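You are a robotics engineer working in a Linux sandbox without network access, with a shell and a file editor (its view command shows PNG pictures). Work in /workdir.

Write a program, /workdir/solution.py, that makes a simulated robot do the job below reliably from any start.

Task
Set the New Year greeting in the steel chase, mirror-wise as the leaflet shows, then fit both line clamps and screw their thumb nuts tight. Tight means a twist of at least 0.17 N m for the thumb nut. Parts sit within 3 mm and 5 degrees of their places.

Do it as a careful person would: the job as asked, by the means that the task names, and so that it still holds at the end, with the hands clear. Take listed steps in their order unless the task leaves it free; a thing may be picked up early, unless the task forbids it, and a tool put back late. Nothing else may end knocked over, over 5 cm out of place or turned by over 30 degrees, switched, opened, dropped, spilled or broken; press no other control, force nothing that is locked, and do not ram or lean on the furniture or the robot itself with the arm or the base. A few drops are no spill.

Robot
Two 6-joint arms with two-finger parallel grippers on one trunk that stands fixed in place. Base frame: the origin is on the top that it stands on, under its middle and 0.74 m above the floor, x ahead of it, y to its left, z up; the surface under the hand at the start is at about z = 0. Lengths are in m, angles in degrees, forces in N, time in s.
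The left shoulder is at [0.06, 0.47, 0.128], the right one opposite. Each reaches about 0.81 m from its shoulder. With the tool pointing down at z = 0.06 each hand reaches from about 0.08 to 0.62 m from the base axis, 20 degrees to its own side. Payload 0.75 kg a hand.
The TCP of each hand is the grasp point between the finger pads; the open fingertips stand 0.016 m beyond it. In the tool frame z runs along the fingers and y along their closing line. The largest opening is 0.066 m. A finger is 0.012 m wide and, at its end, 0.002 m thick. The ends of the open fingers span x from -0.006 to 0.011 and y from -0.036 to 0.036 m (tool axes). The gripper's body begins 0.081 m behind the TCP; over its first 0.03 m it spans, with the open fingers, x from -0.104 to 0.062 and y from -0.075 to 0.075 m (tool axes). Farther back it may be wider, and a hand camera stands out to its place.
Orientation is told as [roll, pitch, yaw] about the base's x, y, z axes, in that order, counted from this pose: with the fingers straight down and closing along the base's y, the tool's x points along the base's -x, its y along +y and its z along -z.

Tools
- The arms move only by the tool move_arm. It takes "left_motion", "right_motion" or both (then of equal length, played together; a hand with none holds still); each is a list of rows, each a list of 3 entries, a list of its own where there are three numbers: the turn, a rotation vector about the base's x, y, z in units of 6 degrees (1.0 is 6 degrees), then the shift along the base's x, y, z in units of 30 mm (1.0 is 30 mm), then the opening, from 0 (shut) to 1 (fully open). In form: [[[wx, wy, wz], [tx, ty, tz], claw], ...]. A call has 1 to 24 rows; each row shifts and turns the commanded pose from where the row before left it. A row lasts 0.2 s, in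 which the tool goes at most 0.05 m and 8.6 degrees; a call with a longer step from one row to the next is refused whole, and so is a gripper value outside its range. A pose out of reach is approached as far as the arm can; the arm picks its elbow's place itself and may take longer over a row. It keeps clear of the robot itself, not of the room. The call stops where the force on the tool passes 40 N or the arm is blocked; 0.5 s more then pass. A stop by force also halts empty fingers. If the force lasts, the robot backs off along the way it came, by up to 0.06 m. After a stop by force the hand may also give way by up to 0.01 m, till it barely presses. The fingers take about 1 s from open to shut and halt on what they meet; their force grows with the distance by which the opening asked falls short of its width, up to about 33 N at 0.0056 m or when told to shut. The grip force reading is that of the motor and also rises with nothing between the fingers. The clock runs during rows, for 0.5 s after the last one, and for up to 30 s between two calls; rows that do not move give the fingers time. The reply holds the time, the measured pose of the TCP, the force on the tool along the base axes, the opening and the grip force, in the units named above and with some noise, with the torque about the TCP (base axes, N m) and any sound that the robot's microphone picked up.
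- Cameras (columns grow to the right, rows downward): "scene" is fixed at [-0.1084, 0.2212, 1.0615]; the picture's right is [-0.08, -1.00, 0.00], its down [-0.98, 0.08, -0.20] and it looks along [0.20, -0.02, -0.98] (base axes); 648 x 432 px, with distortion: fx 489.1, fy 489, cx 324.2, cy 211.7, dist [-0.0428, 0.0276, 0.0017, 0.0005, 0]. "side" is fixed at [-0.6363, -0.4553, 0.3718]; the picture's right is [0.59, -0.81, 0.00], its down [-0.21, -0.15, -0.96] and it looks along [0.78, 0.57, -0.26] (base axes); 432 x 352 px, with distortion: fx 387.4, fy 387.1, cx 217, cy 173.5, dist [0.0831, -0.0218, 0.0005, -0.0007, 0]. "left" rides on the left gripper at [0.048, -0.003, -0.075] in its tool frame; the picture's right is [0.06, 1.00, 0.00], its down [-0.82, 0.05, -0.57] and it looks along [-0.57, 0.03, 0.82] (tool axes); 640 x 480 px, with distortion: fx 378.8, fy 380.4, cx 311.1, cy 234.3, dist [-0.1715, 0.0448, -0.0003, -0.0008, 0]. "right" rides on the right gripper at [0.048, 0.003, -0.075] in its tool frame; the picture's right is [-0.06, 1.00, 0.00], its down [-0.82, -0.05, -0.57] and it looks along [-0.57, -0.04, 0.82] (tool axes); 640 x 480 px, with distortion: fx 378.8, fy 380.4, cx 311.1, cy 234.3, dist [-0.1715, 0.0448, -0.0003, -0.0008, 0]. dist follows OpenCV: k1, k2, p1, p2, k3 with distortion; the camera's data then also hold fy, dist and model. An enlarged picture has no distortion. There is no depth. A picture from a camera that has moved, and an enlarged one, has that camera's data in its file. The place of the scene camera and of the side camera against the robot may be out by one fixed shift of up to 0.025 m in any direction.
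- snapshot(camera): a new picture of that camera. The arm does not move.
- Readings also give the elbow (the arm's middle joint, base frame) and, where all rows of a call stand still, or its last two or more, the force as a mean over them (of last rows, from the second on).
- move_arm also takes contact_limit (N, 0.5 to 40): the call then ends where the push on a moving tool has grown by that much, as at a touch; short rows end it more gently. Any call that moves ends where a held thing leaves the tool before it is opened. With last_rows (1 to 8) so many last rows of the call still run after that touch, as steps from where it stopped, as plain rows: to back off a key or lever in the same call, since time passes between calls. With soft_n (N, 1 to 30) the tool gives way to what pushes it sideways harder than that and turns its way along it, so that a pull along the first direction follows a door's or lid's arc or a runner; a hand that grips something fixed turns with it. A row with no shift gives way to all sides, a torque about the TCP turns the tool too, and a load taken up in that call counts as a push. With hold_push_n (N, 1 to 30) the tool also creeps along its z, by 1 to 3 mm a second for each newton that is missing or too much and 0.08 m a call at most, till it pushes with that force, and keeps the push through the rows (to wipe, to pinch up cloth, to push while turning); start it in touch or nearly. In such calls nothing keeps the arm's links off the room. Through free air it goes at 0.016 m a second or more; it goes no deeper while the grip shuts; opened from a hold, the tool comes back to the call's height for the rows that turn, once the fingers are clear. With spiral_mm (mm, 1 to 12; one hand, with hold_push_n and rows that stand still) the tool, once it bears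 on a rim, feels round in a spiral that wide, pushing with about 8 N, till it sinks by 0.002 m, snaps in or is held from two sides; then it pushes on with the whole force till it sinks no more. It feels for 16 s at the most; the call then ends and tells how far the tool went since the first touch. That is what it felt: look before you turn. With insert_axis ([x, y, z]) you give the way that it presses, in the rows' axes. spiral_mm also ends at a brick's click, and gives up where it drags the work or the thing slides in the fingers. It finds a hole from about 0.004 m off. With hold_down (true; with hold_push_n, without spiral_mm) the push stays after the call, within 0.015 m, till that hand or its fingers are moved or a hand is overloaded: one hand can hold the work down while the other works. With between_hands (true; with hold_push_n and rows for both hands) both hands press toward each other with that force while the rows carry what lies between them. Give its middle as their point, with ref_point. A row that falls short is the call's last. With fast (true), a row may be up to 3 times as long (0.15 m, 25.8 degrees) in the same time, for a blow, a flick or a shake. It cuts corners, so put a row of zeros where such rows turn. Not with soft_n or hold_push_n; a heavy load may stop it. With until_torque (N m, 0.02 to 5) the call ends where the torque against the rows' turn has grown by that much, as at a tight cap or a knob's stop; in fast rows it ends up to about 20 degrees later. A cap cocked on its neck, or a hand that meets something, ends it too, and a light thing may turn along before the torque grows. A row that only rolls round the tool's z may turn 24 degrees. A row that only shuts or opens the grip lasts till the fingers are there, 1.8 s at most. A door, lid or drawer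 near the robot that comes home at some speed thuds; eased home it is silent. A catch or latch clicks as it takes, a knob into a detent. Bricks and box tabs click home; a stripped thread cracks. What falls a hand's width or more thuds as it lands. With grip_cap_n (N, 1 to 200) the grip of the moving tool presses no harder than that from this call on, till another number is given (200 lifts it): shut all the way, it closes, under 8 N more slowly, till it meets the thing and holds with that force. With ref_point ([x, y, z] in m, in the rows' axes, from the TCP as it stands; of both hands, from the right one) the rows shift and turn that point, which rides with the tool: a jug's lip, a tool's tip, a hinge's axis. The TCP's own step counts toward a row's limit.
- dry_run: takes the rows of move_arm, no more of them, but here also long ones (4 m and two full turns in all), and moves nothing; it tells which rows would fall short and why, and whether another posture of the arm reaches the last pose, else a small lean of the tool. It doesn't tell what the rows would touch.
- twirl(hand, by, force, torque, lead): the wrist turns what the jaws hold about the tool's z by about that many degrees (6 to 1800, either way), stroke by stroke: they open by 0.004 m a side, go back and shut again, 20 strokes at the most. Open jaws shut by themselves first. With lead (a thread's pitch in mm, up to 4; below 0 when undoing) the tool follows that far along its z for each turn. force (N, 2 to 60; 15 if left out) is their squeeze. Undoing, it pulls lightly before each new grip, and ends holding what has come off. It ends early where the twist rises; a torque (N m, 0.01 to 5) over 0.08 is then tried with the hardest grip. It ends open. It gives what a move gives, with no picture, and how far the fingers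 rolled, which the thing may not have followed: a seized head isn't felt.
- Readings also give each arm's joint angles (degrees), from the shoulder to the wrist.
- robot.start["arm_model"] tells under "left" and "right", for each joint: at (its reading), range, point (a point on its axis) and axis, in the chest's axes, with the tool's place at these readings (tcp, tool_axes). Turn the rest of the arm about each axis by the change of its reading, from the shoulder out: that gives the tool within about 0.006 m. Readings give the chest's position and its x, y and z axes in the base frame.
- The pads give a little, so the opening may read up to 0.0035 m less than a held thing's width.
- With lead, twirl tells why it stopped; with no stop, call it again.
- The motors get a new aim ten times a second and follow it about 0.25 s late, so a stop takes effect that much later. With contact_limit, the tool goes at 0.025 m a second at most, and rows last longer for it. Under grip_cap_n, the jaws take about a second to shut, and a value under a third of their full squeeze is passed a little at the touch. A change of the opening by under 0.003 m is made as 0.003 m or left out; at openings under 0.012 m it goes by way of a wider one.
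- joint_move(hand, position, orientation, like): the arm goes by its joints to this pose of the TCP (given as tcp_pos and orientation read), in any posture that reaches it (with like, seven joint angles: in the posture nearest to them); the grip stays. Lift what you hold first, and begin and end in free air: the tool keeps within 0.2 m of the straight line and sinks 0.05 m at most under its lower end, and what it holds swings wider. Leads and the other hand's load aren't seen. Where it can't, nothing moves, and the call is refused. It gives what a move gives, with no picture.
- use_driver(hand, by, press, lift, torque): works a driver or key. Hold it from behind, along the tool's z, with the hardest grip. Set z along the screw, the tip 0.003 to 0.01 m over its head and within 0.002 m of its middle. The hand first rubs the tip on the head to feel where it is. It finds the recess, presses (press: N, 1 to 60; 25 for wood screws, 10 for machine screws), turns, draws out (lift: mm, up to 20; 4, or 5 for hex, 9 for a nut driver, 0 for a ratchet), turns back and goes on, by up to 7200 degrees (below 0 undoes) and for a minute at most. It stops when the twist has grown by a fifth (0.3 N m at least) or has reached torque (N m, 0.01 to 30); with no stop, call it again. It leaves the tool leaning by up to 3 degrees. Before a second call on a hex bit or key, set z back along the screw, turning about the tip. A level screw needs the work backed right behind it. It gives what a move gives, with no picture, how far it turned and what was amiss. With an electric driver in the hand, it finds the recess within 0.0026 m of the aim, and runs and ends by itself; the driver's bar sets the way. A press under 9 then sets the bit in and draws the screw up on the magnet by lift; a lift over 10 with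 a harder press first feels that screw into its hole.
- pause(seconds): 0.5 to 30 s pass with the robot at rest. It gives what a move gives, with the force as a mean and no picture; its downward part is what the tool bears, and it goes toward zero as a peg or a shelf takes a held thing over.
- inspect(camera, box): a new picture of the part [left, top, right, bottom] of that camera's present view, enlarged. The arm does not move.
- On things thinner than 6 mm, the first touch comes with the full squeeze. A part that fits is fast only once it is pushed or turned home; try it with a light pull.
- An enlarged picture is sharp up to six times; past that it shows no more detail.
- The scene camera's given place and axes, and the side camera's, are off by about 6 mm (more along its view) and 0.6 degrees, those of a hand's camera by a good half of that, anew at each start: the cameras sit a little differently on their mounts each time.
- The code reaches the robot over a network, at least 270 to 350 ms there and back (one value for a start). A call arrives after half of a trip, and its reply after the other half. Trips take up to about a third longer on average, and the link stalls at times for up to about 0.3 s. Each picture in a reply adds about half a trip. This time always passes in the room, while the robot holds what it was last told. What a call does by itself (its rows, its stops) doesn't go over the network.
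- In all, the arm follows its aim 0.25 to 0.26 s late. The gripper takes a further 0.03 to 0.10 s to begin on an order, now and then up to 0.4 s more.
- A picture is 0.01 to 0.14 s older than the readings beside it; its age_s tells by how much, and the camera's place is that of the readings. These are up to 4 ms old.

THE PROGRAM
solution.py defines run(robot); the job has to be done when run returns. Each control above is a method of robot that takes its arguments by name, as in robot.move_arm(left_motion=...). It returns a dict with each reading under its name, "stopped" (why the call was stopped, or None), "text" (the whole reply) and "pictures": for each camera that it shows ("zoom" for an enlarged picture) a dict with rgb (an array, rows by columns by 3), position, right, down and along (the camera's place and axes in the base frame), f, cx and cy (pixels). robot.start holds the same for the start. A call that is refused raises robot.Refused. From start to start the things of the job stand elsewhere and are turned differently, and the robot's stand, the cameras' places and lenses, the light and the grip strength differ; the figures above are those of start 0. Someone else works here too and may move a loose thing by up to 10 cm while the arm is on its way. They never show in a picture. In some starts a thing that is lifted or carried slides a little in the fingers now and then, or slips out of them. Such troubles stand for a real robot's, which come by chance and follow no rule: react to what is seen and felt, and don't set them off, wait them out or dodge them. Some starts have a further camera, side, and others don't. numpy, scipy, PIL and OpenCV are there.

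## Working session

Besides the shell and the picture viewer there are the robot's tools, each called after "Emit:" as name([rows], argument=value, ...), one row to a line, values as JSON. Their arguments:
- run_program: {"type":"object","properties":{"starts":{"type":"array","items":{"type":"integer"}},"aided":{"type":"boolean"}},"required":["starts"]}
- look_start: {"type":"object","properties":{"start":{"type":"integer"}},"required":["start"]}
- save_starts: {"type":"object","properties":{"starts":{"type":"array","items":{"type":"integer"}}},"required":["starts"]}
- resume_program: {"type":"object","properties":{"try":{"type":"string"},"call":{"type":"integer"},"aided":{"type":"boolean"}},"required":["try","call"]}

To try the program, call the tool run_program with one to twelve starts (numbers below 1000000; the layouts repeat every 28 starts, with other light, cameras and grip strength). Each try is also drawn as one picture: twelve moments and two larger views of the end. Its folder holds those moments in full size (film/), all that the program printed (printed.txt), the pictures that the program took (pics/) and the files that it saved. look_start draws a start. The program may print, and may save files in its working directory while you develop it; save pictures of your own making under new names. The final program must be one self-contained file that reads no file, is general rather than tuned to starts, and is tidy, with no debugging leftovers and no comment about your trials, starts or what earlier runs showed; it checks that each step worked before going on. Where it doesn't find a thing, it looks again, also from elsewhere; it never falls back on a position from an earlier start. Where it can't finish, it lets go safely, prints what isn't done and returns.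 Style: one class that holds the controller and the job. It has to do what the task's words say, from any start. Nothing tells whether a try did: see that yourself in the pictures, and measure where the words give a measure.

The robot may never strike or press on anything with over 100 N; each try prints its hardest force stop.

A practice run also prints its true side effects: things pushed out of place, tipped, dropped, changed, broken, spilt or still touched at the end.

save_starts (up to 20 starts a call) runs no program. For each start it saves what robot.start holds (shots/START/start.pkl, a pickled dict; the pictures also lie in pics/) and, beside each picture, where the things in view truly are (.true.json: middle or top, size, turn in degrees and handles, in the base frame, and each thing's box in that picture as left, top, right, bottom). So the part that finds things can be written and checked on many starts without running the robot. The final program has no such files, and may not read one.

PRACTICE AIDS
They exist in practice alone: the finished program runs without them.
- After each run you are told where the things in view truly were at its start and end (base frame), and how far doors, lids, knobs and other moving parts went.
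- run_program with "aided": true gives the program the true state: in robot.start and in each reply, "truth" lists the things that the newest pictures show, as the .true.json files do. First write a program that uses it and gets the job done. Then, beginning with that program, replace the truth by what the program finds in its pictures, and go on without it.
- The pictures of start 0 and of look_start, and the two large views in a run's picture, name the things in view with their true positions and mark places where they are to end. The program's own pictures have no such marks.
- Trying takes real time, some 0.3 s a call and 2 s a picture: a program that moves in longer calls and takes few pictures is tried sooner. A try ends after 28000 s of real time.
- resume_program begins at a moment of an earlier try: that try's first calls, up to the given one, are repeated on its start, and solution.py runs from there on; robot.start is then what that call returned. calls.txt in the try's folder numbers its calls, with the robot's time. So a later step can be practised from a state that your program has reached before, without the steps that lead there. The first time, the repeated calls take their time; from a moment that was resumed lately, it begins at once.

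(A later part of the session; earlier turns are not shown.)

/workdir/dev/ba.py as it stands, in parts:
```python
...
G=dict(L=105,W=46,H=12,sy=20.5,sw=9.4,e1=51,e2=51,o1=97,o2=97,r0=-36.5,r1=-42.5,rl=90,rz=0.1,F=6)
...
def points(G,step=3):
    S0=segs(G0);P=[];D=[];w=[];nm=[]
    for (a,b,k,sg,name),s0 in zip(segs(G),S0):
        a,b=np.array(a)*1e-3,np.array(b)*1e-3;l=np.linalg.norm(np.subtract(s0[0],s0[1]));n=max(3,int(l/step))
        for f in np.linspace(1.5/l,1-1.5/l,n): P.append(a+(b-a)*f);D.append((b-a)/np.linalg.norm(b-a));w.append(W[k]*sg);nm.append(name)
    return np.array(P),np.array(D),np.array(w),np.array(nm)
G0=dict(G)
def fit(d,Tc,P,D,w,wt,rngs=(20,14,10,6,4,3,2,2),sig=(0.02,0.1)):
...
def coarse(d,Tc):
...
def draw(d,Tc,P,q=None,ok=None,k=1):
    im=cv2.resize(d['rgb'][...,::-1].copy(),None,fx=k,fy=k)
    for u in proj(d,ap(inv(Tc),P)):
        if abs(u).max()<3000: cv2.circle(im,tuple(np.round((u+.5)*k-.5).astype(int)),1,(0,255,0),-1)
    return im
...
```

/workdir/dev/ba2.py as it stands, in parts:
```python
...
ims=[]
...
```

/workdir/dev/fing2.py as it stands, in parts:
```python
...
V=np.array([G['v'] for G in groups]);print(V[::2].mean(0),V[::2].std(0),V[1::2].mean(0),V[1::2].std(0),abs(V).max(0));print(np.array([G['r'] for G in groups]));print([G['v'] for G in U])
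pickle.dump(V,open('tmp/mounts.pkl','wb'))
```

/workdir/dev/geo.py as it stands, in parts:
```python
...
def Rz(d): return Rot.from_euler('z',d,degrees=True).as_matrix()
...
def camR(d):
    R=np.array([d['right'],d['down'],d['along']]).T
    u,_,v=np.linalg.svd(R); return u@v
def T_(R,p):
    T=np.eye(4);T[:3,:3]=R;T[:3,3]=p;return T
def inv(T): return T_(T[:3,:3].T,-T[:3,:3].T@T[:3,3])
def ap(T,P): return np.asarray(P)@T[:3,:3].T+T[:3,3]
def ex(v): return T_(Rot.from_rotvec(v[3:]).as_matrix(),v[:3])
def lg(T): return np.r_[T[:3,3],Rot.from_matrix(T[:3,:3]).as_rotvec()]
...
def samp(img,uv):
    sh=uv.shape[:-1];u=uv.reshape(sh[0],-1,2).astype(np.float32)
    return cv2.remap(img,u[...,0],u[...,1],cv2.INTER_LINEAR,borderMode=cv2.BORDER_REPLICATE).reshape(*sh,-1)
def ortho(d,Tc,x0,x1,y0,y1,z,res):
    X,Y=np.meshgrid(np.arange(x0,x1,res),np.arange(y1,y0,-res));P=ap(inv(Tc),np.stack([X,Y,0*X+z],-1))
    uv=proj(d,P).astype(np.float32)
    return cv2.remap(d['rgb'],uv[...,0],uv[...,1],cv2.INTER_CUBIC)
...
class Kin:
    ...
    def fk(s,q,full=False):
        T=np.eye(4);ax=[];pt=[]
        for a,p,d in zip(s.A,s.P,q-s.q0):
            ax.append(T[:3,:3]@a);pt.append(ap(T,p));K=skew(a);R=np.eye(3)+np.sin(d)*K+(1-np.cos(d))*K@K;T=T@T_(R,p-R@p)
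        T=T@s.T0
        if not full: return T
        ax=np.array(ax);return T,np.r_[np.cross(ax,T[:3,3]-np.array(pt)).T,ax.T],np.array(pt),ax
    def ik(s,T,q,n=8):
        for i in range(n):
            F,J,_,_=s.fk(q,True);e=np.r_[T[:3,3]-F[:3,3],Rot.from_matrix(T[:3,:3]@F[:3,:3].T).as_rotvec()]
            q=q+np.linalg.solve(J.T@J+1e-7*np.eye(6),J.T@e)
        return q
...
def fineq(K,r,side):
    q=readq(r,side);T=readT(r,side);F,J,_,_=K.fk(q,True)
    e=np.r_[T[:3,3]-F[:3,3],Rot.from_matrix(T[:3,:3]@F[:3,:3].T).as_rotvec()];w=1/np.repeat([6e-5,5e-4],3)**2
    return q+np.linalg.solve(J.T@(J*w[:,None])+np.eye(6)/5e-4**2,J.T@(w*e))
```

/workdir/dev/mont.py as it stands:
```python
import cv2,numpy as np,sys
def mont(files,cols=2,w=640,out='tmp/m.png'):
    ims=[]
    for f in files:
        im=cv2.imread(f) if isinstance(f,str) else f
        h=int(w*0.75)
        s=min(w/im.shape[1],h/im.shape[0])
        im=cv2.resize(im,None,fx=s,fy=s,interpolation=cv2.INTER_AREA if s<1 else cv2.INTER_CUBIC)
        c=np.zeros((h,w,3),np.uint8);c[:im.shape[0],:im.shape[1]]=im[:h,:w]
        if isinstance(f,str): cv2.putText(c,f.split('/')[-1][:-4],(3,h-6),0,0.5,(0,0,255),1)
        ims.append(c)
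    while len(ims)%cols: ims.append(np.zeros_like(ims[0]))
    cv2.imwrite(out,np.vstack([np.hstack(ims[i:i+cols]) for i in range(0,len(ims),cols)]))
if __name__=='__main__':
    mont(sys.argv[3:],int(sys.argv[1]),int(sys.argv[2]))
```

```bash
cd /workdir && python3 - <<'E'
import sys; sys.path.insert(0,'dev')
from geo import *
np.set_printoptions(precision=2,suppress=True,linewidth=200)
for s in(20,):
  st=pickle.load(open(f'shots/{s}/start.pkl','rb'));L=pickle.load(open(f'runs/008_start{s}/log.pkl','rb'))
  for side in L:
    K=Kin(st,side);q0=None
    for e in L[side]:
        if 'pic' in e or e['tag']=='fing': continue
        q=fineq(K,e['r'],side);qc=K.ik(T_(e['cR'],e['cp']),q)
        if q0 is not None and e['tag'] not in('','jm'): print(side[0],e['tag'].ljust(6),np.degrees(q).round(),'dq',np.degrees(q-q0).round(1),'e',np.degrees(qc-q),(e['cp']-e['r'][side+'_tcp_pos'])*1e3)
        q0=q
E
cat runs/008_start20/calls.txt | sed -n 1,40p | cut -c1-150
```

```text
l roll   [ 61.  20.  91.   0.  69. -27.] dq [ 0.1  1.8  2.3  0.  -4.4  0.2] e [ 0.16 -0.05  0.13 -0.14 -0.39  0.17] [-0.35 -1.02 -0.2 ]
l roll   [ 62.  20.  91.  -0.  69. -76.] dq [ 0.   0.   2.7  0.  -4.7 -0.3] e [ 0.   -0.13 -0.15 -0.04 -0.21  0.03] [ 0.85 -1.32  1.7 ]
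l roll   [62. 20. 91. -0. 69. 23.] dq [ 0.1 -0.   2.4  0.  -4.4  0.2] e [-0.06 -0.12  0.14  0.05 -0.58  0.01] [ 0.95 -1.02  0.3 ]
l H      [ 29.  -3. 124.  -0.  59. -65.] dq [-0.2  0.   1.3 -0.  -2.7 -0.3] e [-0.25 -0.18  0.21  0.05 -0.41 -0.28] [0.82 0.88 0.  ]
l H      [  23.   -5.  127.   -0.   59. -106.] dq [-0.   0.   1.5  0.  -2.5 -0.2] e [-0.25 -0.03 -0.16 -0.04 -0.43 -0.25] [2.82 0.3  0.8 ]
l clamp  [ 41.   3. 116.   0.  60. -53.] dq [ 0.1  1.4  0.8  0.  -2.4  0.2] e [ 0.11  0.24 -0.21 -0.15 -0.22  0.19] [ 1.25 -1.33 -0.5 ]
l clamp  [ 36.   2. 119.  -0.  60. -93.] dq [-0.   0.   1.5 -0.1 -2.4 -0.1] e [-0.21 -0.55  0.27  0.05 -0.49 -0.24] [1.05 0.49 1.9 ]
l nut    [ 34. -11. 133.   0.  58. -60.] dq [-0.  -0.   1.8 -0.  -2.9  0.1] e [-0.09  0.12 -0.01 -0.08 -0.41  0.07] [ 1.54 -0.23 -0.5 ]
l nut    [  27.  -14.  135.   -0.   59. -102.] dq [-0.1  0.3  1.2  0.  -2.7 -0.2] e [-0.15  0.11  0.11  0.05 -0.49 -0.19] [ 1.04  0.09 -1.  ]
l Y      [ 50.  -0. 121.  -0.  60. -44.] dq [ 0.2  1.7  0.4 -0.  -2.3  0.3] e [-0.23  0.44 -0.29  0.01 -0.26 -0.17] [ 2.39 -0.98 -1.2 ]
l Y      [ 46.  -3. 124.  -0.  59. -83.] dq [-0.1 -0.1  1.6  0.1 -2.3 -0.2] e [-0.23 -0.17  0.11 -0.03 -0.74 -0.13] [ 2.38 -0.56  0.4 ]
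l star   [ 41. -20. 141.   0.  59. -54.] dq [-0.1 -0.1  2.2 -0.  -3.1  0.2] e [-0.31  0.7  -0.2  -0.06 -0.65  0.02] [ 3.06 -0.84 -1.6 ]
l star   [ 33. -24. 144.  -0.  60. -26.] dq [-0.5  0.6  1.8 -0.  -3.  -0.4] e [-0.14  0.66 -0.31  0.07 -0.37  0.01] [ 2.24 -1.23 -0.8 ]
l A      [ 51. -13. 135.  -0.  58. -43.] dq [ 0.3  1.6  0.8 -0.4 -2.6  0.3] e [-0.23  0.61 -0.24  0.15 -0.46 -0.44] [ 2.03 -1.62 -1.5 ]
l A      [ 45. -18. 139.   0.  59. -14.] dq [-0.1  0.2  1.8  0.1 -3.1  0.1] e [-0.12  0.42 -0.1  -0.15 -0.3   0.29] [ 1.61 -0.3  -1.2 ]
l six    [ 57.  -6. 127.   0.  59. -36.] dq [ 0.1  1.7  0.7 -0.  -2.7 -0. ] e [ 0.03  0.29 -0.28 -0.17 -0.12 -0.28] [ 1.31 -1.39 -0.2 ]
l six    [ 54. -11. 132.  -0.  59.  -5.] dq [-0.2  0.2  1.4  0.1 -2.6 -0. ] e [-0.43  0.44 -0.14  0.13 -0.53 -0.41] [ 2.58 -0.97 -1.4 ]
l P      [ 50. -29. 147.  -0.  62. -43.] dq [-0.1  0.3  2.2 -0.  -3.4 -0.4] e [-0.07  0.91 -0.04 -0.03 -0.83 -0.23] [ 1.68 -1.56 -2.6 ]
l P      [ 43. -35. 151.  -0.  64. -16.] dq [-0.1  0.1  2.   0.  -2.9  0.3] e [-0.23  1.17 -0.18  0.1  -0.86 -0.18] [ 2.36 -1.84 -2.2 ]
l two    [ 60. -19. 141.   0.  59. -34.] dq [ 0.3  1.9  1.  -0.  -3.3 -0. ] e [ 0.02  0.55 -0.3  -0.04 -0.38  0.05] [ 1.36 -2.23 -0.7 ]
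l two    [ 55. -26. 145.  -0.  60.  -4.] dq [-0.1  0.4  1.8 -0.  -3.   0.2] e [-0.23  0.88 -0.28  0.01 -0.47  0.16] [ 1.93 -1.61 -1.6 ]
l spacer [ 66. -11. 132.  -0.  58. -28.] dq [ 0.1  1.7  0.7 -0.  -2.6 -0.2] e [ 0.01  0.62 -0.36  0.07 -0.22  0.03] [ 0.73 -2.3  -1.3 ]
l spacer [ 63. -16. 138.  -0.  59.   4.] dq [-0.   0.   1.9 -0.  -2.8  0.5] e [-0.24  0.58 -0.36  0.06 -0.55 -0.19] [ 2.31 -2.88 -0.7 ]
r roll   [ 67.  41.  57.   0.  83. -25.] dq [ 0.   0.8  3.3 -0.  -4.4  0.1] e [ 0.18 -0.39  0.38 -0.04 -0.6   0.11] [-1.05  1.42  1.7 ]
r roll   [67. 41. 58. -0. 83. 24.] dq [-0.   0.   4.9  0.  -5.4  0. ] e [ 0.12 -0.41 -0.86  0.04  0.18  0.42] [0.15 3.62 8.3 ]
r roll   [ 67.  41.  57.  -0.  83. -75.] dq [ 0.   0.   3.9 -0.  -4.7 -0.1] e [ 0.09 -0.44  0.2   0.14 -0.49 -0.25] [-0.75  1.72  3.  ]
r clamp  [ 66.  15. 102.  -0.  65. -23.] dq [-0.1 -0.1  1.7 -0.  -2.5  0.1] e [ 0.04 -1.24  0.28  0.01 -0.69  0.32] [0.59 2.   7.3 ]
r clamp  [ 64.  10. 109.   0.  62. -60.] dq [-0.  -0.   1.4 -0.1 -2.1 -0.1] e [-0.03 -0.67 -0.01 -0.08 -0.29 -0.01] [1.2  1.35 4.4 ]
r nut    [ 61.   2. 118.  -0.  60. -28.] dq [-0.1 -0.2  1.5 -0.  -2.5  0.3] e [-0.2  -0.39  0.38  0.09 -0.38  0.06] [ 0.44 -0.99  0.5 ]
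r nut    [ 57.  -2. 124.  -0.  59. -67.] dq [-0.1 -0.   1.5  0.  -2.3 -0.2] e [-0.04 -0.21  0.18 -0.01 -0.53 -0.05] [0.65 0.67 0.3 ]
r spacer [ 74.  15. 100.   0.  65. -15.] dq [ 0.1  1.2  0.4 -0.  -1.8  0.2] e [ 0.21 -0.18  0.2  -0.02 -0.24  0.2 ] [-1.43  0.26  0.3 ]
r spacer [ 72.  11. 107.  -0.  63. -52.] dq [-0.  -0.   1.5  0.  -2.  -0.1] e [-0.24 -0.92  0.2   0.05 -0.7  -0.28] [1.97 1.62 5.1 ]
r R      [ 78.  -4. 125.   0.  59. -11.] dq [ 0.1 -0.1  1.5 -0.1 -2.5  0.2] e [ 0.28 -0.2   0.36 -0.02 -0.5   0.5 ] [-1.44 -0.05 -0.5 ]
r R      [ 77. -10. 131.  -0.  58.  23.] dq [-0.1 -0.   1.6 -0.  -2.5  0.2] e [-0.15 -0.04  0.19  0.11 -0.4   0.13] [ 0.43  0.21 -0.7 ]
r seven  [ 88.  13. 103.  -0.  64.  -1.] dq [ 0.   1.3  0.3  0.  -1.9 -0.3] e [ 0.01  0.11 -0.08  0.01 -0.37 -0.22] [-0.02  1.71 -0.3 ]
r seven  [ 89.   8. 111.  -0.  62.  35.] dq [ 0.1  0.   1.4 -0.  -2.1  0.3] e [-0.02 -0.67  0.27  0.14 -0.64 -0.18] [-0.24  1.27  3.  ]
r V      [ 88.   5. 115.  -0.  61.  -1.] dq [-0.  -0.1  1.4  0.  -2.1 -0.2] e [-0.12 -0.53  0.34  0.12 -0.7  -0.07] [0.38 0.92 1.6 ]
r V      [ 88.  -1. 122.   0.  59.  34.] dq [-0.  -0.1  1.6 -0.  -2.4  0.1] e [ 0.16 -0.17  0.11 -0.06 -0.31  0.81] [-0.65  0.58  0.4 ]
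r zero   [ 88.  -5. 126.   0.  59.  -1.] dq [-0.1 -0.   1.5  0.  -2.5 -0.1] e [-0.11 -0.07  0.19 -0.08 -0.28 -0.11] [ 0.77 -0.17 -0.5 ]
r zero   [ 88. -11. 132.   0.  59.  34.] dq [ 0.   0.1  1.7  0.  -2.8  0.4] e [-0.06 -0.01  0.34  0.01 -0.56  0.12] [ 0.24 -0.22 -1.4 ]
1 1.0 s joint_move
2 2.3 s joint_move
3 4.3 s joint_move
4 5.9 s move_arm
5 6.2 s snapshot
6 8.3 s move_arm
7 8.7 s snapshot
8 10.9 s move_arm
9 11.2 s snapshot
10 13.5 s move_arm
11 13.8 s snapshot
12 15.8 s move_arm
13 16.1 s snapshot
14 16.6 s inspect
15 18.1 s move_arm
16 20.4 s joint_move
17 21.5 s move_arm
18 21.8 s snapshot
19 22.9 s move_arm
20 24.6 s joint_move
21 25.7 s move_arm
22 26.0 s snapshot
23 27.2 s move_arm
24 29.4 s joint_move
25 30.5 s move_arm
26 30.8 s snapshot
27 32.0 s move_arm
28 34.6 s move_arm
29 35.6 s move_arm
30 35.9 s inspect
31 38.1 s move_arm
32 39.1 s move_arm
33 39.4 s inspect
34 41.5 s move_arm
35 42.5 s move_arm
36 42.9 s inspect
37 45.0 s move_arm
38 46.0 s move_arm
39 46.3 s inspect
40 48.6 s move_arm
```

```bash
mkdir -p /workdir/src && cd /workdir && cat dev/ba2.py | head -60 && cat > dev/glyph0.py <<'E'
from ba import *
from mont import mont
def mount(sg):
    al=np.array([-.574,.0345*sg,.818]);ri=np.array([.06*sg,.9982,0]);return T_(camR(dict(right=ri,down=np.cross(al,ri),along=al)),[.048,-.003*sg,-.075])
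G.update(H=15,sy=21,sw=9.5,r1=-42.6);G0.update(G)
P,D,w,nm=points(G);wt=np.where(np.abs(w).sum(1)>0,1,0.15)
V=pickle.load(open('tmp/mounts.pkl','rb'));out=[];ims=[]
for s in(0,20):
    st=pickle.load(open(f'shots/{s}/start.pkl','rb'));L=pickle.load(open(f'runs/008_start{s}/log.pkl','rb'));T=json.load(open(f'shots/{s}/pics/000_scene.true.json'))['things']
    Tw=T_(Rz(T[0]['yaw']),np.array(T[0]['centre'])*[1,1,0])
    for i,(side,sg) in enumerate((('left',1),('right',-1))):
        K=Kin(st,side);M=T_(np.eye(3),V[2*s+i]*1e-3)@mount(sg);U=[]
        cam=lambda r,x:K.fk(fineq(K,r,side)+x[:6])@M@ex(x[6:12])
        for e in L[side]:
            if 'pic' not in e: tag=e['tag'];continue
            if tag=='roll':
                d=e['pic'];Tc,q,n,ok,r=fit(d,coarse(d,inv(Tw)@cam(e['r'],np.zeros(12))),P,D,w,wt);U.append((e['r'],Tc));ims.append(draw(d,Tc,P));print(ok.sum(),np.median(abs(r)))
        def res(x):
            o=[lg(inv(cam(r,x))@Tw@ex(np.r_[x[12:15],0,0,x[15]])@Tc)/np.repeat([.0003,.002],3) for r,Tc in U]
            return np.r_[np.ravel(o),x/np.r_[.012,.007,.007,.04,.04,.04,[.001]*3,[.006]*3,.0004,.0004,.002,.005]]
        so=least_squares(res,np.zeros(16));x=so.x
        print(s,side,'dq',np.degrees(x[:6]),'mount',x[6:9]*1e3,np.degrees(x[9:12]),'ch',x[12:15]*1e3,(so.fun[:6*len(U)].reshape(-1,6)*np.repeat([.3,np.degrees(.002)],3)).std(0))
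        for e in L[side]:
            if 'pic' not in e: tag=e['tag'];continue
            if tag not in('roll','fing'): out.append(dict(s=s,side=side,tag=tag,d=e['pic'],Tc=cam(e['r'],x),r=e['r']))
pickle.dump(out,open('tmp/zobs.pkl','wb'));mont(ims,4,480)
E
python3 dev/glyph0.py
```

```text
from ba import *
obs=pickle.load(open('tmp/obs.pkl','rb'))
use=[o for i,o in enumerate(obs) if i not in(4,5,6,9+0*0+14,24,12,13)]
keys=['W','sy','sw','e1','e2','o1','o2','r0','r1','rl']
for it in range(4):
    P,D,w,nm=points(G);wt=np.where(np.abs(w).sum(1)>0,1,0.15)
    dP=[(points({**G,k:G[k]+0.01})[0]-P)/0.01 for k in keys]
    A=np.zeros((len(keys),)*2);b=np.zeros(len(keys));res={}
    for o in use:
        d=o['d'];Tc,q,n,ok,r=fit(d,o['Tc'],P,D,w,wt,rngs=(4,3,2,2) if not o['zoom'] else (6,4,4));o['Tc']=Tc
        f=lambda T,P:np.einsum('ni,ni->n',proj(d,ap(inv(T),P[ok]))-q[ok],n[ok])
        J=np.stack([(f(Tc@ex(np.eye(6)[j]*1e-5),P)-r)/1e-5 for j in range(6)],1)
        K=np.stack([(f(Tc,P+x*0.01)-r)/0.01 for x in dP],1);ww=wt[ok]/(1+(r/.5)**2)
        M=np.linalg.solve(J.T@(J*ww[:,None])+np.eye(6)*1e2,(J*ww[:,None]).T)
        K2=K-J@(M@K);A+=K2.T@(K2*ww[:,None]);b+=K2.T@(ww*r)
    for k,v in zip(keys,-np.linalg.solve(A,b)):G[k]+=v
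    print({k:round(float(v),2) for k,v in G.items()})
pickle.dump(obs,open('tmp/obs.pkl','wb'))
for o in use:
    Tr=inv(o['Tw'])@camT(o['d']);print(o['run'],o['side'],(o['Tc'][:3,3]-Tr[:3,3])*1e3,np.degrees(Tr[:3,:3]@lg(inv(Tr)@o['Tc'])[3:])) if not o['zoom'] else 0
ims=[]
for i,(x0,x1,y0,y1) in((18,(30,70,0,40)),(22,(-108,-68,0,40)),(31,(-70,-30,-48,-8)),(35,(68,108,-48,-8)),(37,(68,108,-48,-8)),(21,(-108,-68,0,40))):
    o=obs[i];im=ortho(o['d'],o['Tc'],x0*1e-3,x1*1e-3-1e-9,y0*1e-3+1e-9,y1*1e-3,G['H']*1e-3,0.04/640)[...,::-1].copy()
    im=cv2.convertScaleAbs(im,alpha=1.7)
    for x in range(x0,x1):
        cv2.line(im,((x-x0)*16,0),((x-x0)*16,20 if x%5==0 else 8),(0,255,0),1)
        if x%5==0:cv2.putText(im,str(x),((x-x0)*16,32),0,.4,(0,255,0))
    for y in range(y0,y1):
        cv2.line(im,(0,(y1-y)*16),(20 if y%5==0 else 8,(y1-y)*16),(0,255,0),1)
        if y%5==0:cv2.putText(im,str(y),(22,(y1-y)*16),0,.4,(0,255,0))
    for u in P*1e3: cv2.circle(im,(int((u[0]-x0)*16),int((y1-u[1])*16)),1,(0,255,255),-1)
    ims.append(im[:640,:640])
cv2.imwrite('tmp/m.png',np.vstack([np.hstack(ims[:3]),np.hstack(ims[3:])]))
416 0.1548214758537809
419 0.3473105957777144
337 0.15639328035922723
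0 left dq [ 0.59  0.61 -0.57 -1.36 -0.06  2.48] mount [-0.83 -0.06 -0.17] [0.07 0.16 0.16] ch [-0.25 -0.1  -0.29] [0.64 0.53 0.41 0.08 0.2  0.13]
403 0.2563348907274669
311 0.10682272394614864
394 0.4119464169995174
0 right dq [-1.34 -0.5   0.69  2.72  0.91  1.4 ] mount [0.37 0.15 0.41] [-0.07 -0.14 -0.1 ] ch [-0.31 -0.02  0.87] [0.12 0.2  0.27 0.06 0.03 0.01]
444 0.1277155170965227
415 0.19023485317454125
332 0.09457850296591844
20 left dq [ 0.81  0.62 -0.4  -2.78  0.23 -3.64] mount [ 0.14 -0.19 -0.13] [-0.18 -0.07  0.03] ch [-0.21 -0.08  0.1 ] [0.26 0.22 0.47 0.02 0.08 0.02]
434 0.19468742510084389
333 0.14959732989646254
397 0.3164142254686172
20 right dq [-1.17 -0.43  0.42  2.3   0.51  3.86] mount [-0.01 -0.04  0.26] [-0.01  0.12  0.19] ch [-0.28  0.11  0.83] [0.27 0.17 0.37 0.07 0.11 0.1 ]
```

View /workdir/tmp/m.png

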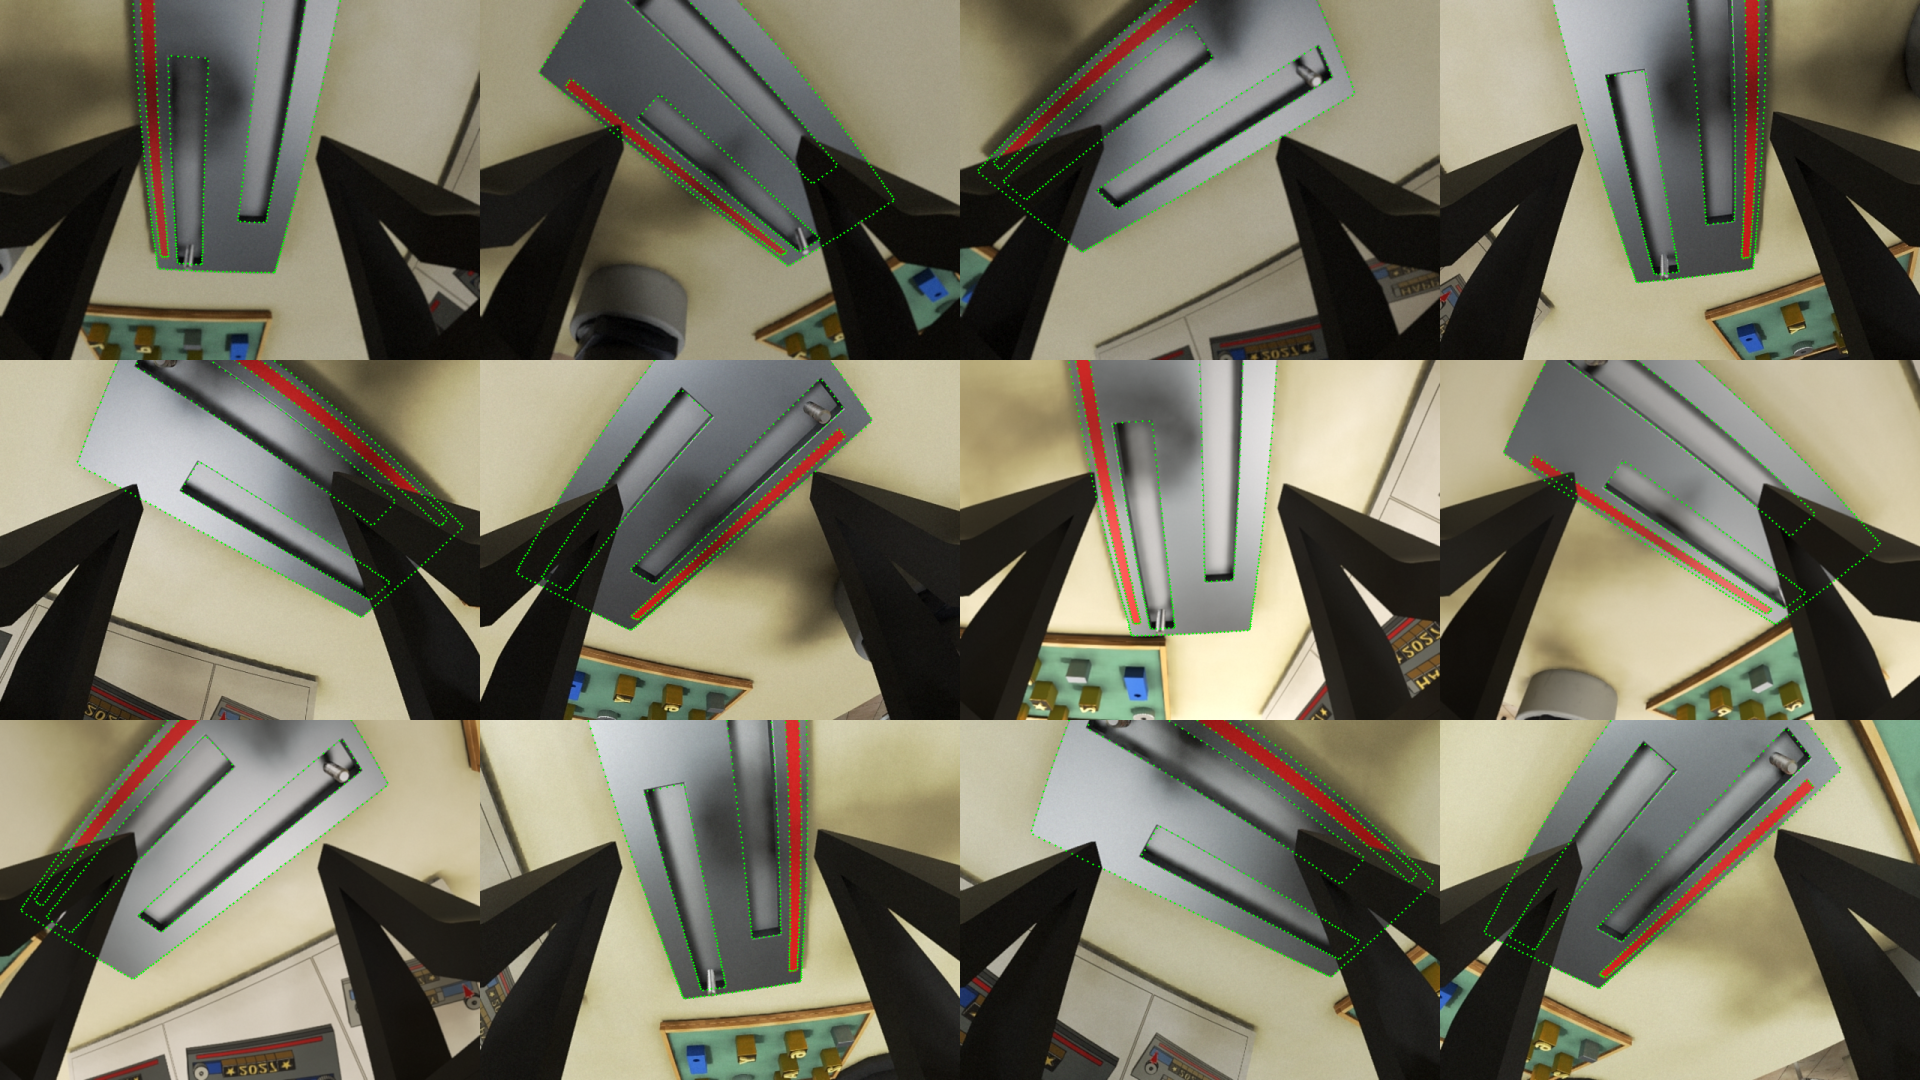

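```bash
cd /workdir && cat > dev/glyph1.py <<'E'
import sys; sys.path.insert(0,'dev')
from geo import *
from scipy.optimize import least_squares
np.set_printoptions(precision=2,suppress=True,linewidth=200)
Z=pickle.load(open('tmp/zobs.pkl','rb'))
grid={'left':dict(H=(-52,75),clamp=(25,75),nut=(-52,25),Y=(52,25),star=(-52,-25),A=(0,-25),six=(52,-25),P=(-52,-75),two=(0,-75),spacer=(52,-75)),
 'right':dict(clamp=(-25,75),nut=(52,75),spacer=(-52,25),R=(52,-25),seven=(-52,-75),V=(0,-75),zero=(52,-75))}
Wd=dict(H=17,A=18,P=14,Y=16,star=23,two=14,zero=14,seven=13,six=14,R=17,V=16)
res=0.05;N=640;ims=[];out={}
def O(o,T,z): return ortho(o['d'],inv(T)@o['Tc'],-.016+res/2e3,.016,-.016,.016-res/2e3,z*1e-3,res*1e-3)[:N,:N]
for o in Z:
    if o['tag'] not in Wd: continue
    sg=1 if o['side']=='left' else -1
    T=json.load(open(f"shots/{o['s']}/pics/000_scene.true.json"))['things']
    cl=[t for t in T if 'clamp' in t['name'] and t['centre'][1]*sg>0][0];Rt=Rz(cl['yaw']);ct=np.array(cl['centre'])*[1,1,0]-Rt@[.025*sg,.075,0]
    x,y=grid[o['side']][o['tag']];Tp=T_(Rt,ct+Rt@[x*1e-3,y*1e-3,0])
    w,dp=Wd[o['tag']]-.8,17.2
    im=O(o,Tp,28.8).astype(np.float32);g=cv2.GaussianBlur(np.log(im[...,0]+im[...,1]+20),(0,0),2)
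    K=np.zeros((int(dp/res)+24,int(w/res)+24),np.float32);K[4:-4,4:-4]=1;K[12:-12,12:-12]=-1;K[20:-20,20:-20]=0
    r=cv2.matchTemplate(g-g.mean(),K-(K!=0)*K[K!=0].mean(),cv2.TM_CCORR);j,i=np.unravel_index(r.argmax(),r.shape)
    Tp=Tp@ex(np.r_[(i+K.shape[1]/2-N/2)*res*1e-3,-(j+K.shape[0]/2-N/2)*res*1e-3,0,0,0,0])
    for it,rg in enumerate((14,8,6)):
        im=O(o,Tp,28.8).astype(np.float32);g=cv2.GaussianBlur(im[...,0]-im[...,2]*.7,(0,0),1.2);rows=[];b=[]
        for ax,s in((0,1),(0,-1),(1,1),(1,-1)):
            L,Hh=((dp,w),(w,dp))[ax]
            for t in np.linspace(-L/2+1,L/2-1,20):
                k=np.arange(-rg,rg+1)*res+Hh/2+.2;xy=np.c_[s*k,0*k+t] if ax==0 else np.c_[0*k+t,s*k]
                pr=samp(g,(xy*[1,-1]/res+N/2-.5)[None])[0,:,0];m=k[pr.argmax()]
                rows.append([s,0,-s*t,.5,0] if ax==0 else [0,s,s*t,0,.5]);b.append(m-Hh/2-.2)
        rows=np.array(rows);v=least_squares(lambda v:rows@v-b,np.zeros(5),loss='cauchy',f_scale=.05).x
        Tp=Tp@ex(np.r_[v[:2]*1e-3,0,0,0,v[2]]);w+=v[3];dp+=v[4]
    o['Tp']=Tp;o['w']=w+.4;o['dp']=dp+.4;out.setdefault(o['tag'],[]).append(o)
for k,U in out.items():
    C=[];A=[]
    for o in U:
        im=cv2.GaussianBlur(O(o,o['Tp'],30).astype(np.float32)[...,1],(0,0),1);X,Y=np.meshgrid((np.arange(N)-N/2+.5)*res,-(np.arange(N)-N/2+.5)*res)
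        c=ap(inv(o['Tp'])@o['Tc'],[0,0,0])*1e3;sl=c[:2]/(c[2]-30)
        ins=(abs(X-sl[0]*1.2)<o['w']/2)&(abs(Y-sl[1]*1.2)<o['dp']/2);lo,hi=np.percentile(im[ins],[20,88]);m=((im>lo+.62*(hi-lo))).astype(np.uint8)
        m=cv2.morphologyEx(m,cv2.MORPH_OPEN,np.ones((9,9),np.uint8));n,lab=cv2.connectedComponents(m);m=lab==1+np.argmax([(lab[ins]==i).sum() for i in range(1,n)])
        o['m']=m;C.append([X[m].mean(),Y[m].mean()]);A.append(sl)
    C=np.array(C);A=np.array(A);M=np.zeros((2*len(U),3));M[::2,0]=M[1::2,1]=1;M[:,2]=A.ravel();v=np.linalg.lstsq(M,C.ravel(),rcond=None)[0]
    print(k,'w',np.array([o['w'] for o in U]),'d',np.array([o['dp'] for o in U]),'w norm',np.median([o['w']/o['dp']*17.6+.4 for o in U]).round(2),'centroid',v[:2],'h',(1.2-v[2]).round(2),(M@v-C.ravel()).std().round(2))
    for o in U[:1]+U[3:]: ims.append(O(o,o['Tp'],28.8)[60:-60,60:-60,::-1].copy())
pickle.dump(out,open('tmp/glyphs.pkl','wb'))
from mont import mont
mont(ims,6,330)
E
python3 dev/glyph1.py
```

```text
H w [15.54 15.88 16.42 15.54] d [17.39 17.55 17.33 17.34] w norm 16.25 centroid [0.36 0.04] h 2.27 0.15
Y w [15.79 15.83 15.74 15.78] d [17.3  17.38 17.2  17.34] w norm 16.45 centroid [-0.    1.23] h 2.09 0.02
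star w [22.28 21.58 22.39 22.32] d [17.35 17.45 17.35 17.44] w norm 22.97 centroid [-0.   -0.75] h 2.5 0.09
A w [16.96 16.93 17.04 17.02] d [17.27 17.43 17.28 17.39] w norm 17.66 centroid [ 0.01 -0.6 ] h 2.17 0.02
six w [14.16 13.43 14.22 13.69] d [17.23 17.39 17.26 17.41] w norm 14.55 centroid [ 0.21 -0.26] h 2.71 0.09
P w [12.7  13.85 12.96 13.5 ] d [17.35 17.4  17.42 17.55] w norm 13.71 centroid [2.03 1.33] h 2.35 0.6
two w [12.94 12.88 13.05 13.03] d [17.27 17.41 17.33 17.49] w norm 13.55 centroid [-0.06 -0.35] h 1.88 0.05
R w [16.44 16.47 17.39 16.65] d [17.01 17.05 17.14 17.31] w norm 17.4 centroid [2.18 0.46] h 2.64 0.15
seven w [12.21 12.15 12.27 12.27] d [17.09 17.12 17.17 17.3 ] w norm 12.93 centroid [-0.19  1.63] h 2.08 0.02
V w [15.08 15.32 14.7  15.88] d [17.1  17.15 17.17 17.3 ] w norm 16.02 centroid [-0.06  0.4 ] h 3.46 0.67
zero w [13.16 13.1  13.28 13.33] d [17.03 17.07 17.18 17.37] w norm 13.95 centroid [0.06 0.03] h 2.05 0.05
```

View /workdir/tmp/m.png

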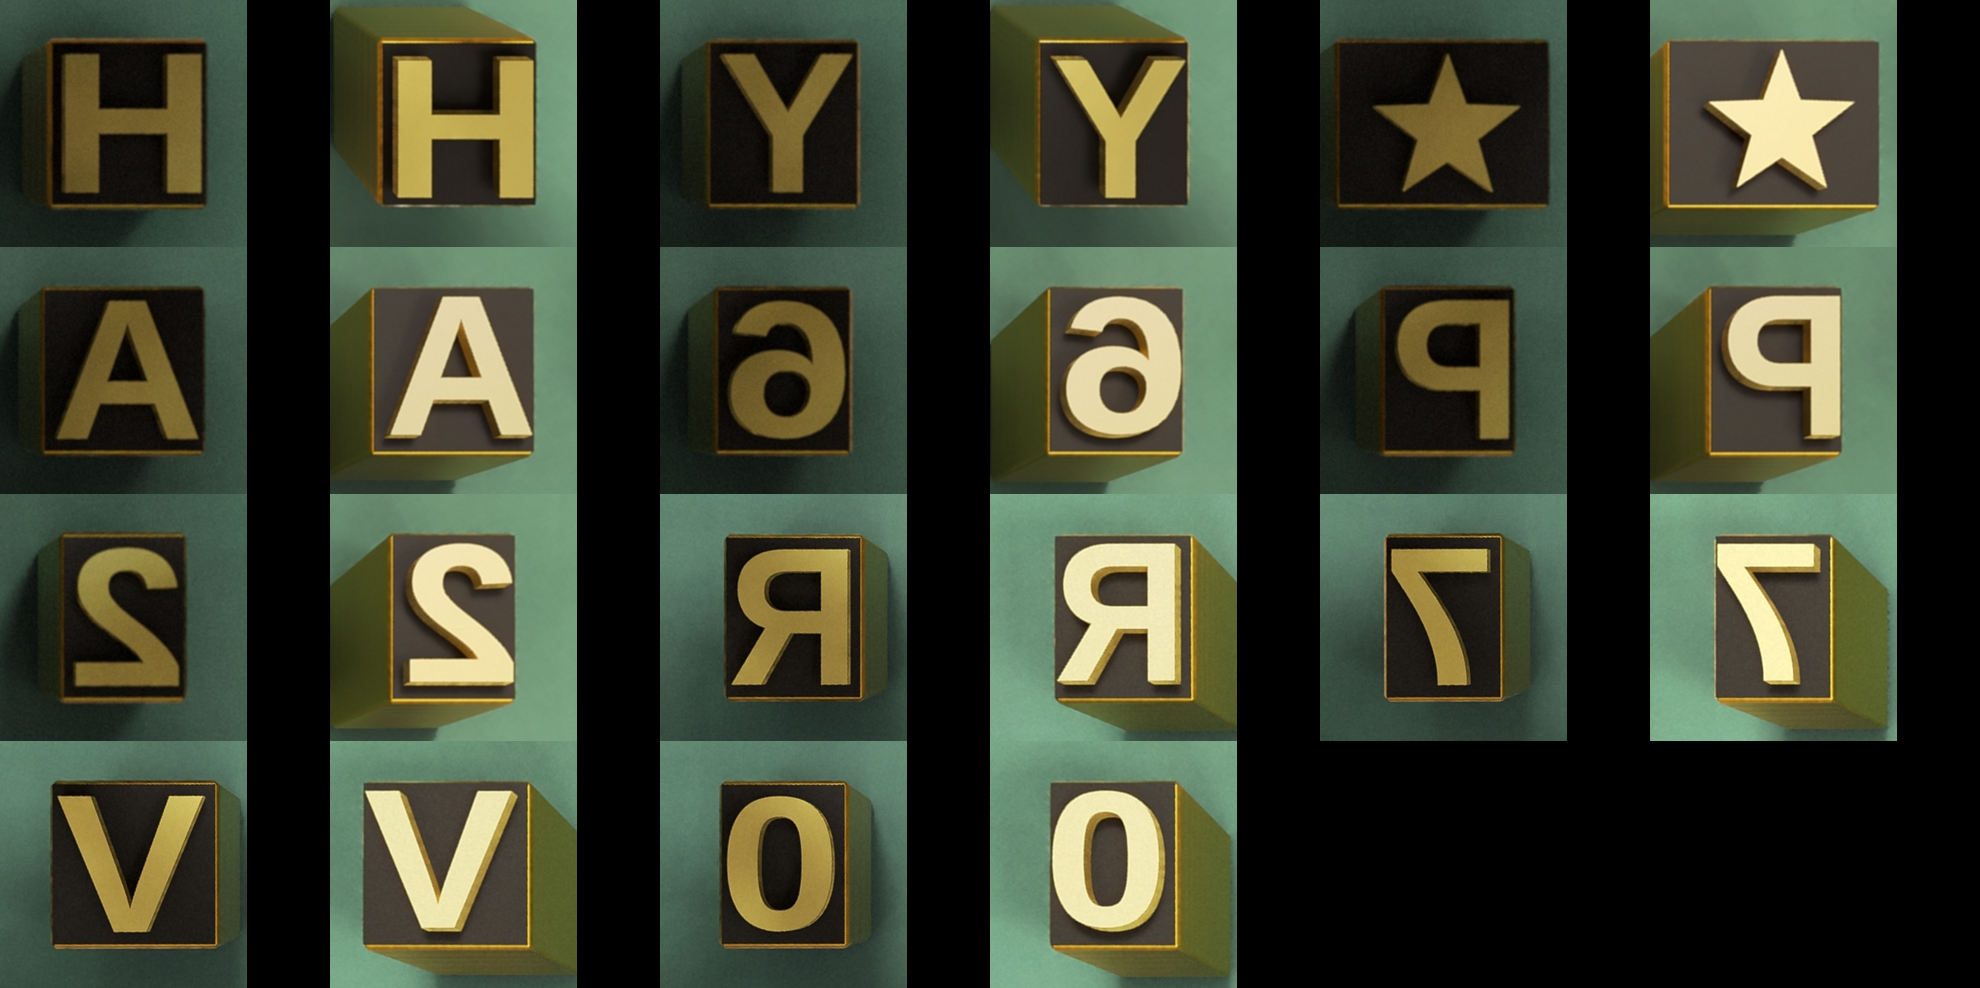

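```bash
cd /workdir && cat > dev/glyph2.py <<'E'
import sys; sys.path.insert(0,'dev')
from geo import *
from mont import mont
out=pickle.load(open('tmp/glyphs.pkl','rb'));res=0.05;N=640
def O(o,T,z): return ortho(o['d'],inv(T)@o['Tc'],-.016+res/2e3,.016,-.016,.016-res/2e3,z*1e-3,res*1e-3)[:N,:N]
X,Y=np.meshgrid((np.arange(N)-N/2+.5)*res,-(np.arange(N)-N/2+.5)*res);ims=[];G={}
for k,U in out.items():
    S=[]
    for o in U:
        im=cv2.GaussianBlur(O(o,o['Tp'],30).astype(np.float32)[...,1],(0,0),1)
        top=cv2.dilate(cv2.GaussianBlur(im,(0,0),6)*o['m'],np.ones((41,41)));lo=np.percentile(im[(abs(X)<6)&(abs(Y)<8)],10)
        f=np.clip((im-lo)/(np.maximum(top,lo+10)-lo),0,1)*cv2.dilate(o['m'].astype(np.uint8),np.ones((9,9)));f=np.clip((f-.55)/.3,0,1).astype(np.float32)
        s=17.5/o['dp']*.993;f=cv2.warpAffine(f,np.array([[s,0,(1-s)*(N-1)/2],[0,s,(1-s)*(N-1)/2]]),(N,N))
        if S:
            _,M=cv2.findTransformECC(cv2.GaussianBlur(S[0],(0,0),4),cv2.GaussianBlur(f,(0,0),4),np.eye(2,3,dtype=np.float32),cv2.MOTION_TRANSLATION);f=cv2.warpAffine(f,M,(N,N),flags=cv2.WARP_INVERSE_MAP|1)
        S.append(f)
    f=np.mean(S,0);m=cv2.morphologyEx((f>.5).astype(np.uint8),cv2.MORPH_OPEN,np.ones((3,3)))
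    cs=[c for c in cv2.findContours(m,cv2.RETR_CCOMP,cv2.CHAIN_APPROX_NONE)[0] if cv2.contourArea(c)>1500];cs.sort(key=cv2.contourArea,reverse=True)
    a=cs[0][:,0];c=(a.min(0)+a.max(0))/2;G[k]=[]
    im=cv2.cvtColor((f*200).astype(np.uint8),cv2.COLOR_GRAY2BGR)
    for cn in cs:
        p=cv2.approxPolyDP(cn,3.2 if k in('two','six','zero','P','R','seven') else 6,True);cv2.polylines(im,[p],True,(0,0,255),1)
        for u in p[:,0]: cv2.circle(im,tuple(map(int,u)),3,(0,255,0),-1)
        G[k].append(np.round((p[:,0]-c)*[1,-1]*res,1))
    print(k,'size',(a.max(0)-a.min(0)+1)*res,'off',(c-N/2+.5)*res);[print('   ',' '.join(f'{x:g},{y:g}' for x,y in p)) for p in G[k]]
    ims.append(im[130:-130,130:-130])
mont(ims,4,480)
Z=pickle.load(open('tmp/zobs.pkl','rb'));ims=[]
for o in Z:
    if o['tag'] in('clamp','nut','spacer') and o['s']==20:
        sg=1 if o['side']=='left' else -1
        T=json.load(open(f"shots/{o['s']}/pics/000_scene.true.json"))['things']
        cl=[t for t in T if 'clamp' in t['name'] and t['centre'][1]*sg>0][0];Rt=Rz(cl['yaw']);ct=np.array(cl['centre'])*[1,1,0]-Rt@[.025*sg,.075,0]
        x,y={'left':dict(clamp=(25,75),nut=(-52,25),spacer=(52,-75)),'right':dict(clamp=(-25,75),nut=(52,75),spacer=(-52,25))}[o['side']][o['tag']]
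        Tp=T_(Rt,ct+Rt@[x*1e-3,y*1e-3,0]);z=dict(clamp=19,nut=15,spacer=26)[o['tag']]
        im=ortho(o['d'],inv(Tp)@o['Tc'],-.032,.032,-.02,.02,z*1e-3,1e-4)[:400,:640,::-1].copy()
        for g in range(-30,31):
            cv2.line(im,(320+g*10,0),(320+g*10,400 if g%10==0 else 8),(255,255,255),1);cv2.line(im,(0,200+g*10),(640 if g%10==0 else 8,200+g*10),(255,255,255),1)
        c=ap(inv(Tp)@o['Tc'],[0,0,0])*1e3;cv2.putText(im,str(c.round()),(10,390),0,.6,(0,0,255),2);ims.append(im)
cv2.imwrite('tmp/m2.png',np.vstack([np.hstack(ims[i:i+3]) for i in range(0,12,3)]))
E
python3 dev/glyph2.py
```

```text
H size [14.2  14.35] off [0.75  0.025]
    -7,7.2 -7.1,-7 -3.6,-7 -3.5,-1 3.5,-1 3.6,-7.1 6.9,-7.2 7,7 3.7,7.1 3.6,1.5 -3.5,1.5 -3.6,7
Y size [13.3 14.4] off [0.2 0. ]
    -6.6,7.1 -1.6,-1.2 -1.5,-7.1 1.5,-7.1 1.5,-1.3 6.6,7.1 3.6,7.1 0,1.2 -3.6,7.1
star size [14.65 14.  ] off [0.175 0.05 ]
    -7.3,1.8 -3.1,-1.8 -4.5,-6.9 0.1,-4 4.6,-7 3.2,-1.7 7.3,1.8 2,2 0.1,7 -2,2
A size [14.6  14.45] off [ 0.2   -0.025]
    -1.9,7.2 -7.3,-7.2 -4.3,-7.2 -2.8,-3.5 2.8,-3.5 4.3,-7.2 7.3,-7.2 1.9,7
    -0,4.8 2,-1.2 -2.2,-1.2
six size [11.9 14.4] off [0.2 0. ]
    -2.2,7 -4.1,6.2 -5,5.2 -5.4,4 -2.4,3.6 -2,4.2 -1.2,4.9 0.1,5 0.9,4.8 1.9,3.9 2.3,3.2 2.6,0.7 1.3,1.6 -0.2,2 -1.9,2 -3.8,1.4 -5,0.4 -5.7,-0.8 -5.9,-1.8 -5.8,-3.8 -4.9,-5.4 -3.3,-6.6 -0.6,-7.2 2.2,-6.8 3.5,-6.2 4.5,-5.3 5.5,-3.4 5.9,-1.1 5.9,1.4 5.5,3.1 4.4,5.2 2.4,6.7 0,7.2
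    -0.8,-0.1 1.1,-0.2 2.1,-1 2.4,-1.6 2.4,-2.9 2,-3.9 1.4,-4.5 0.4,-5 -1.4,-4.7 -2,-4.2 -2.5,-3.4 -2.4,-1.4 -1.8,-0.6
P size [11.55 14.4 ] off [ 0.775 -0.05 ]
    -4.2,6.2 -5.2,5.1 -5.7,3.4 -5.6,1.4 -4.8,-0.4 -3.5,-1.5 -2,-2 2.7,-2.1 2.8,-7.1 5.6,-7.2 5.7,7.1 -1.5,7.1 -3.1,6.8
    2.8,4.7 2.7,0.2 -1,0.2 -1.8,0.5 -2.4,1.1 -2.8,2.1 -2.8,3 -2.6,3.8 -2,4.4 -0.8,4.8
two size [10.75 14.4 ] off [ 0.175 -0.05 ]
    -3.4,6.4 -4.4,5.5 -5,4.4 -5.1,2.9 -4.9,1.8 -3.6,-0.1 0.4,-3.2 1.6,-4.7 -5.2,-4.9 -5.3,-7.1 5.3,-7.1 5.4,-5.3 4.5,-3.8 2.4,-1.7 -1.2,1.4 -1.9,2.3 -2.1,3.1 -1.8,4.2 -0.4,4.9 0.4,4.9 1.4,4.6 2.2,3 5,3.1 5.2,3.5 4.6,5.1 3.2,6.5 1.4,7.1 -1.8,7
R size [12.3  14.35] off [ 0.95  -0.025]
    -3.9,6.4 -4.6,5.7 -5.2,4.7 -5.5,3.3 -5.5,2.1 -4.6,0.2 -2.6,-1.2 -6.1,-7.2 -3.1,-7.2 0.1,-1.7 3.2,-1.7 3.3,-7.1 6.1,-7.2 6.1,7.1 -1.3,7.2 -2.7,6.9
    -2.5,3.8 -2,4.4 -1.1,4.8 3.3,4.9 3.3,0.7 -0.8,0.6 -1.8,0.9 -2.7,2.1
seven size [10.15 14.35] off [-0.175 -0.025]
    -5,7.2 -5,4.9 -2.7,1.2 -1.3,-1.6 -0.4,-4.2 -0.2,-7.1 2.8,-7.1 2.6,-4.4 1.7,-1.7 0.5,0.6 -2.2,4.8 5,4.9 5,7.2
V size [15.25 14.35] off [ 0.975 -0.025]
    -7.6,7.2 -1.8,-7.1 1.7,-7.1 7.6,7.2 4.1,7 -0,-4.6 -4.1,7
zero size [11.1  14.35] off [-0.15  -0.025]
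    -1.7,7 -3.5,6.2 -4.2,5.5 -5,3.9 -5.5,1.4 -5.5,-1.2 -5.2,-3.2 -4.1,-5.4 -2.4,-6.7 -0.1,-7.2 2.1,-6.8 3.2,-6.4 4,-5.6 5.1,-3.6 5.5,-0.7 5.5,1.6 5.1,3.6 4.4,5.2 3.1,6.4 0.7,7.2
    -0.2,5.1 1,4.9 1.7,4.2 2.1,3.4 2.3,1.6 2.1,-3.2 1.3,-4.6 0.1,-5 -0.8,-4.9 -1.6,-4.4 -2.1,-3.4 -2.4,-1.2 -2.3,2 -2,3.8 -1.2,4.8
```

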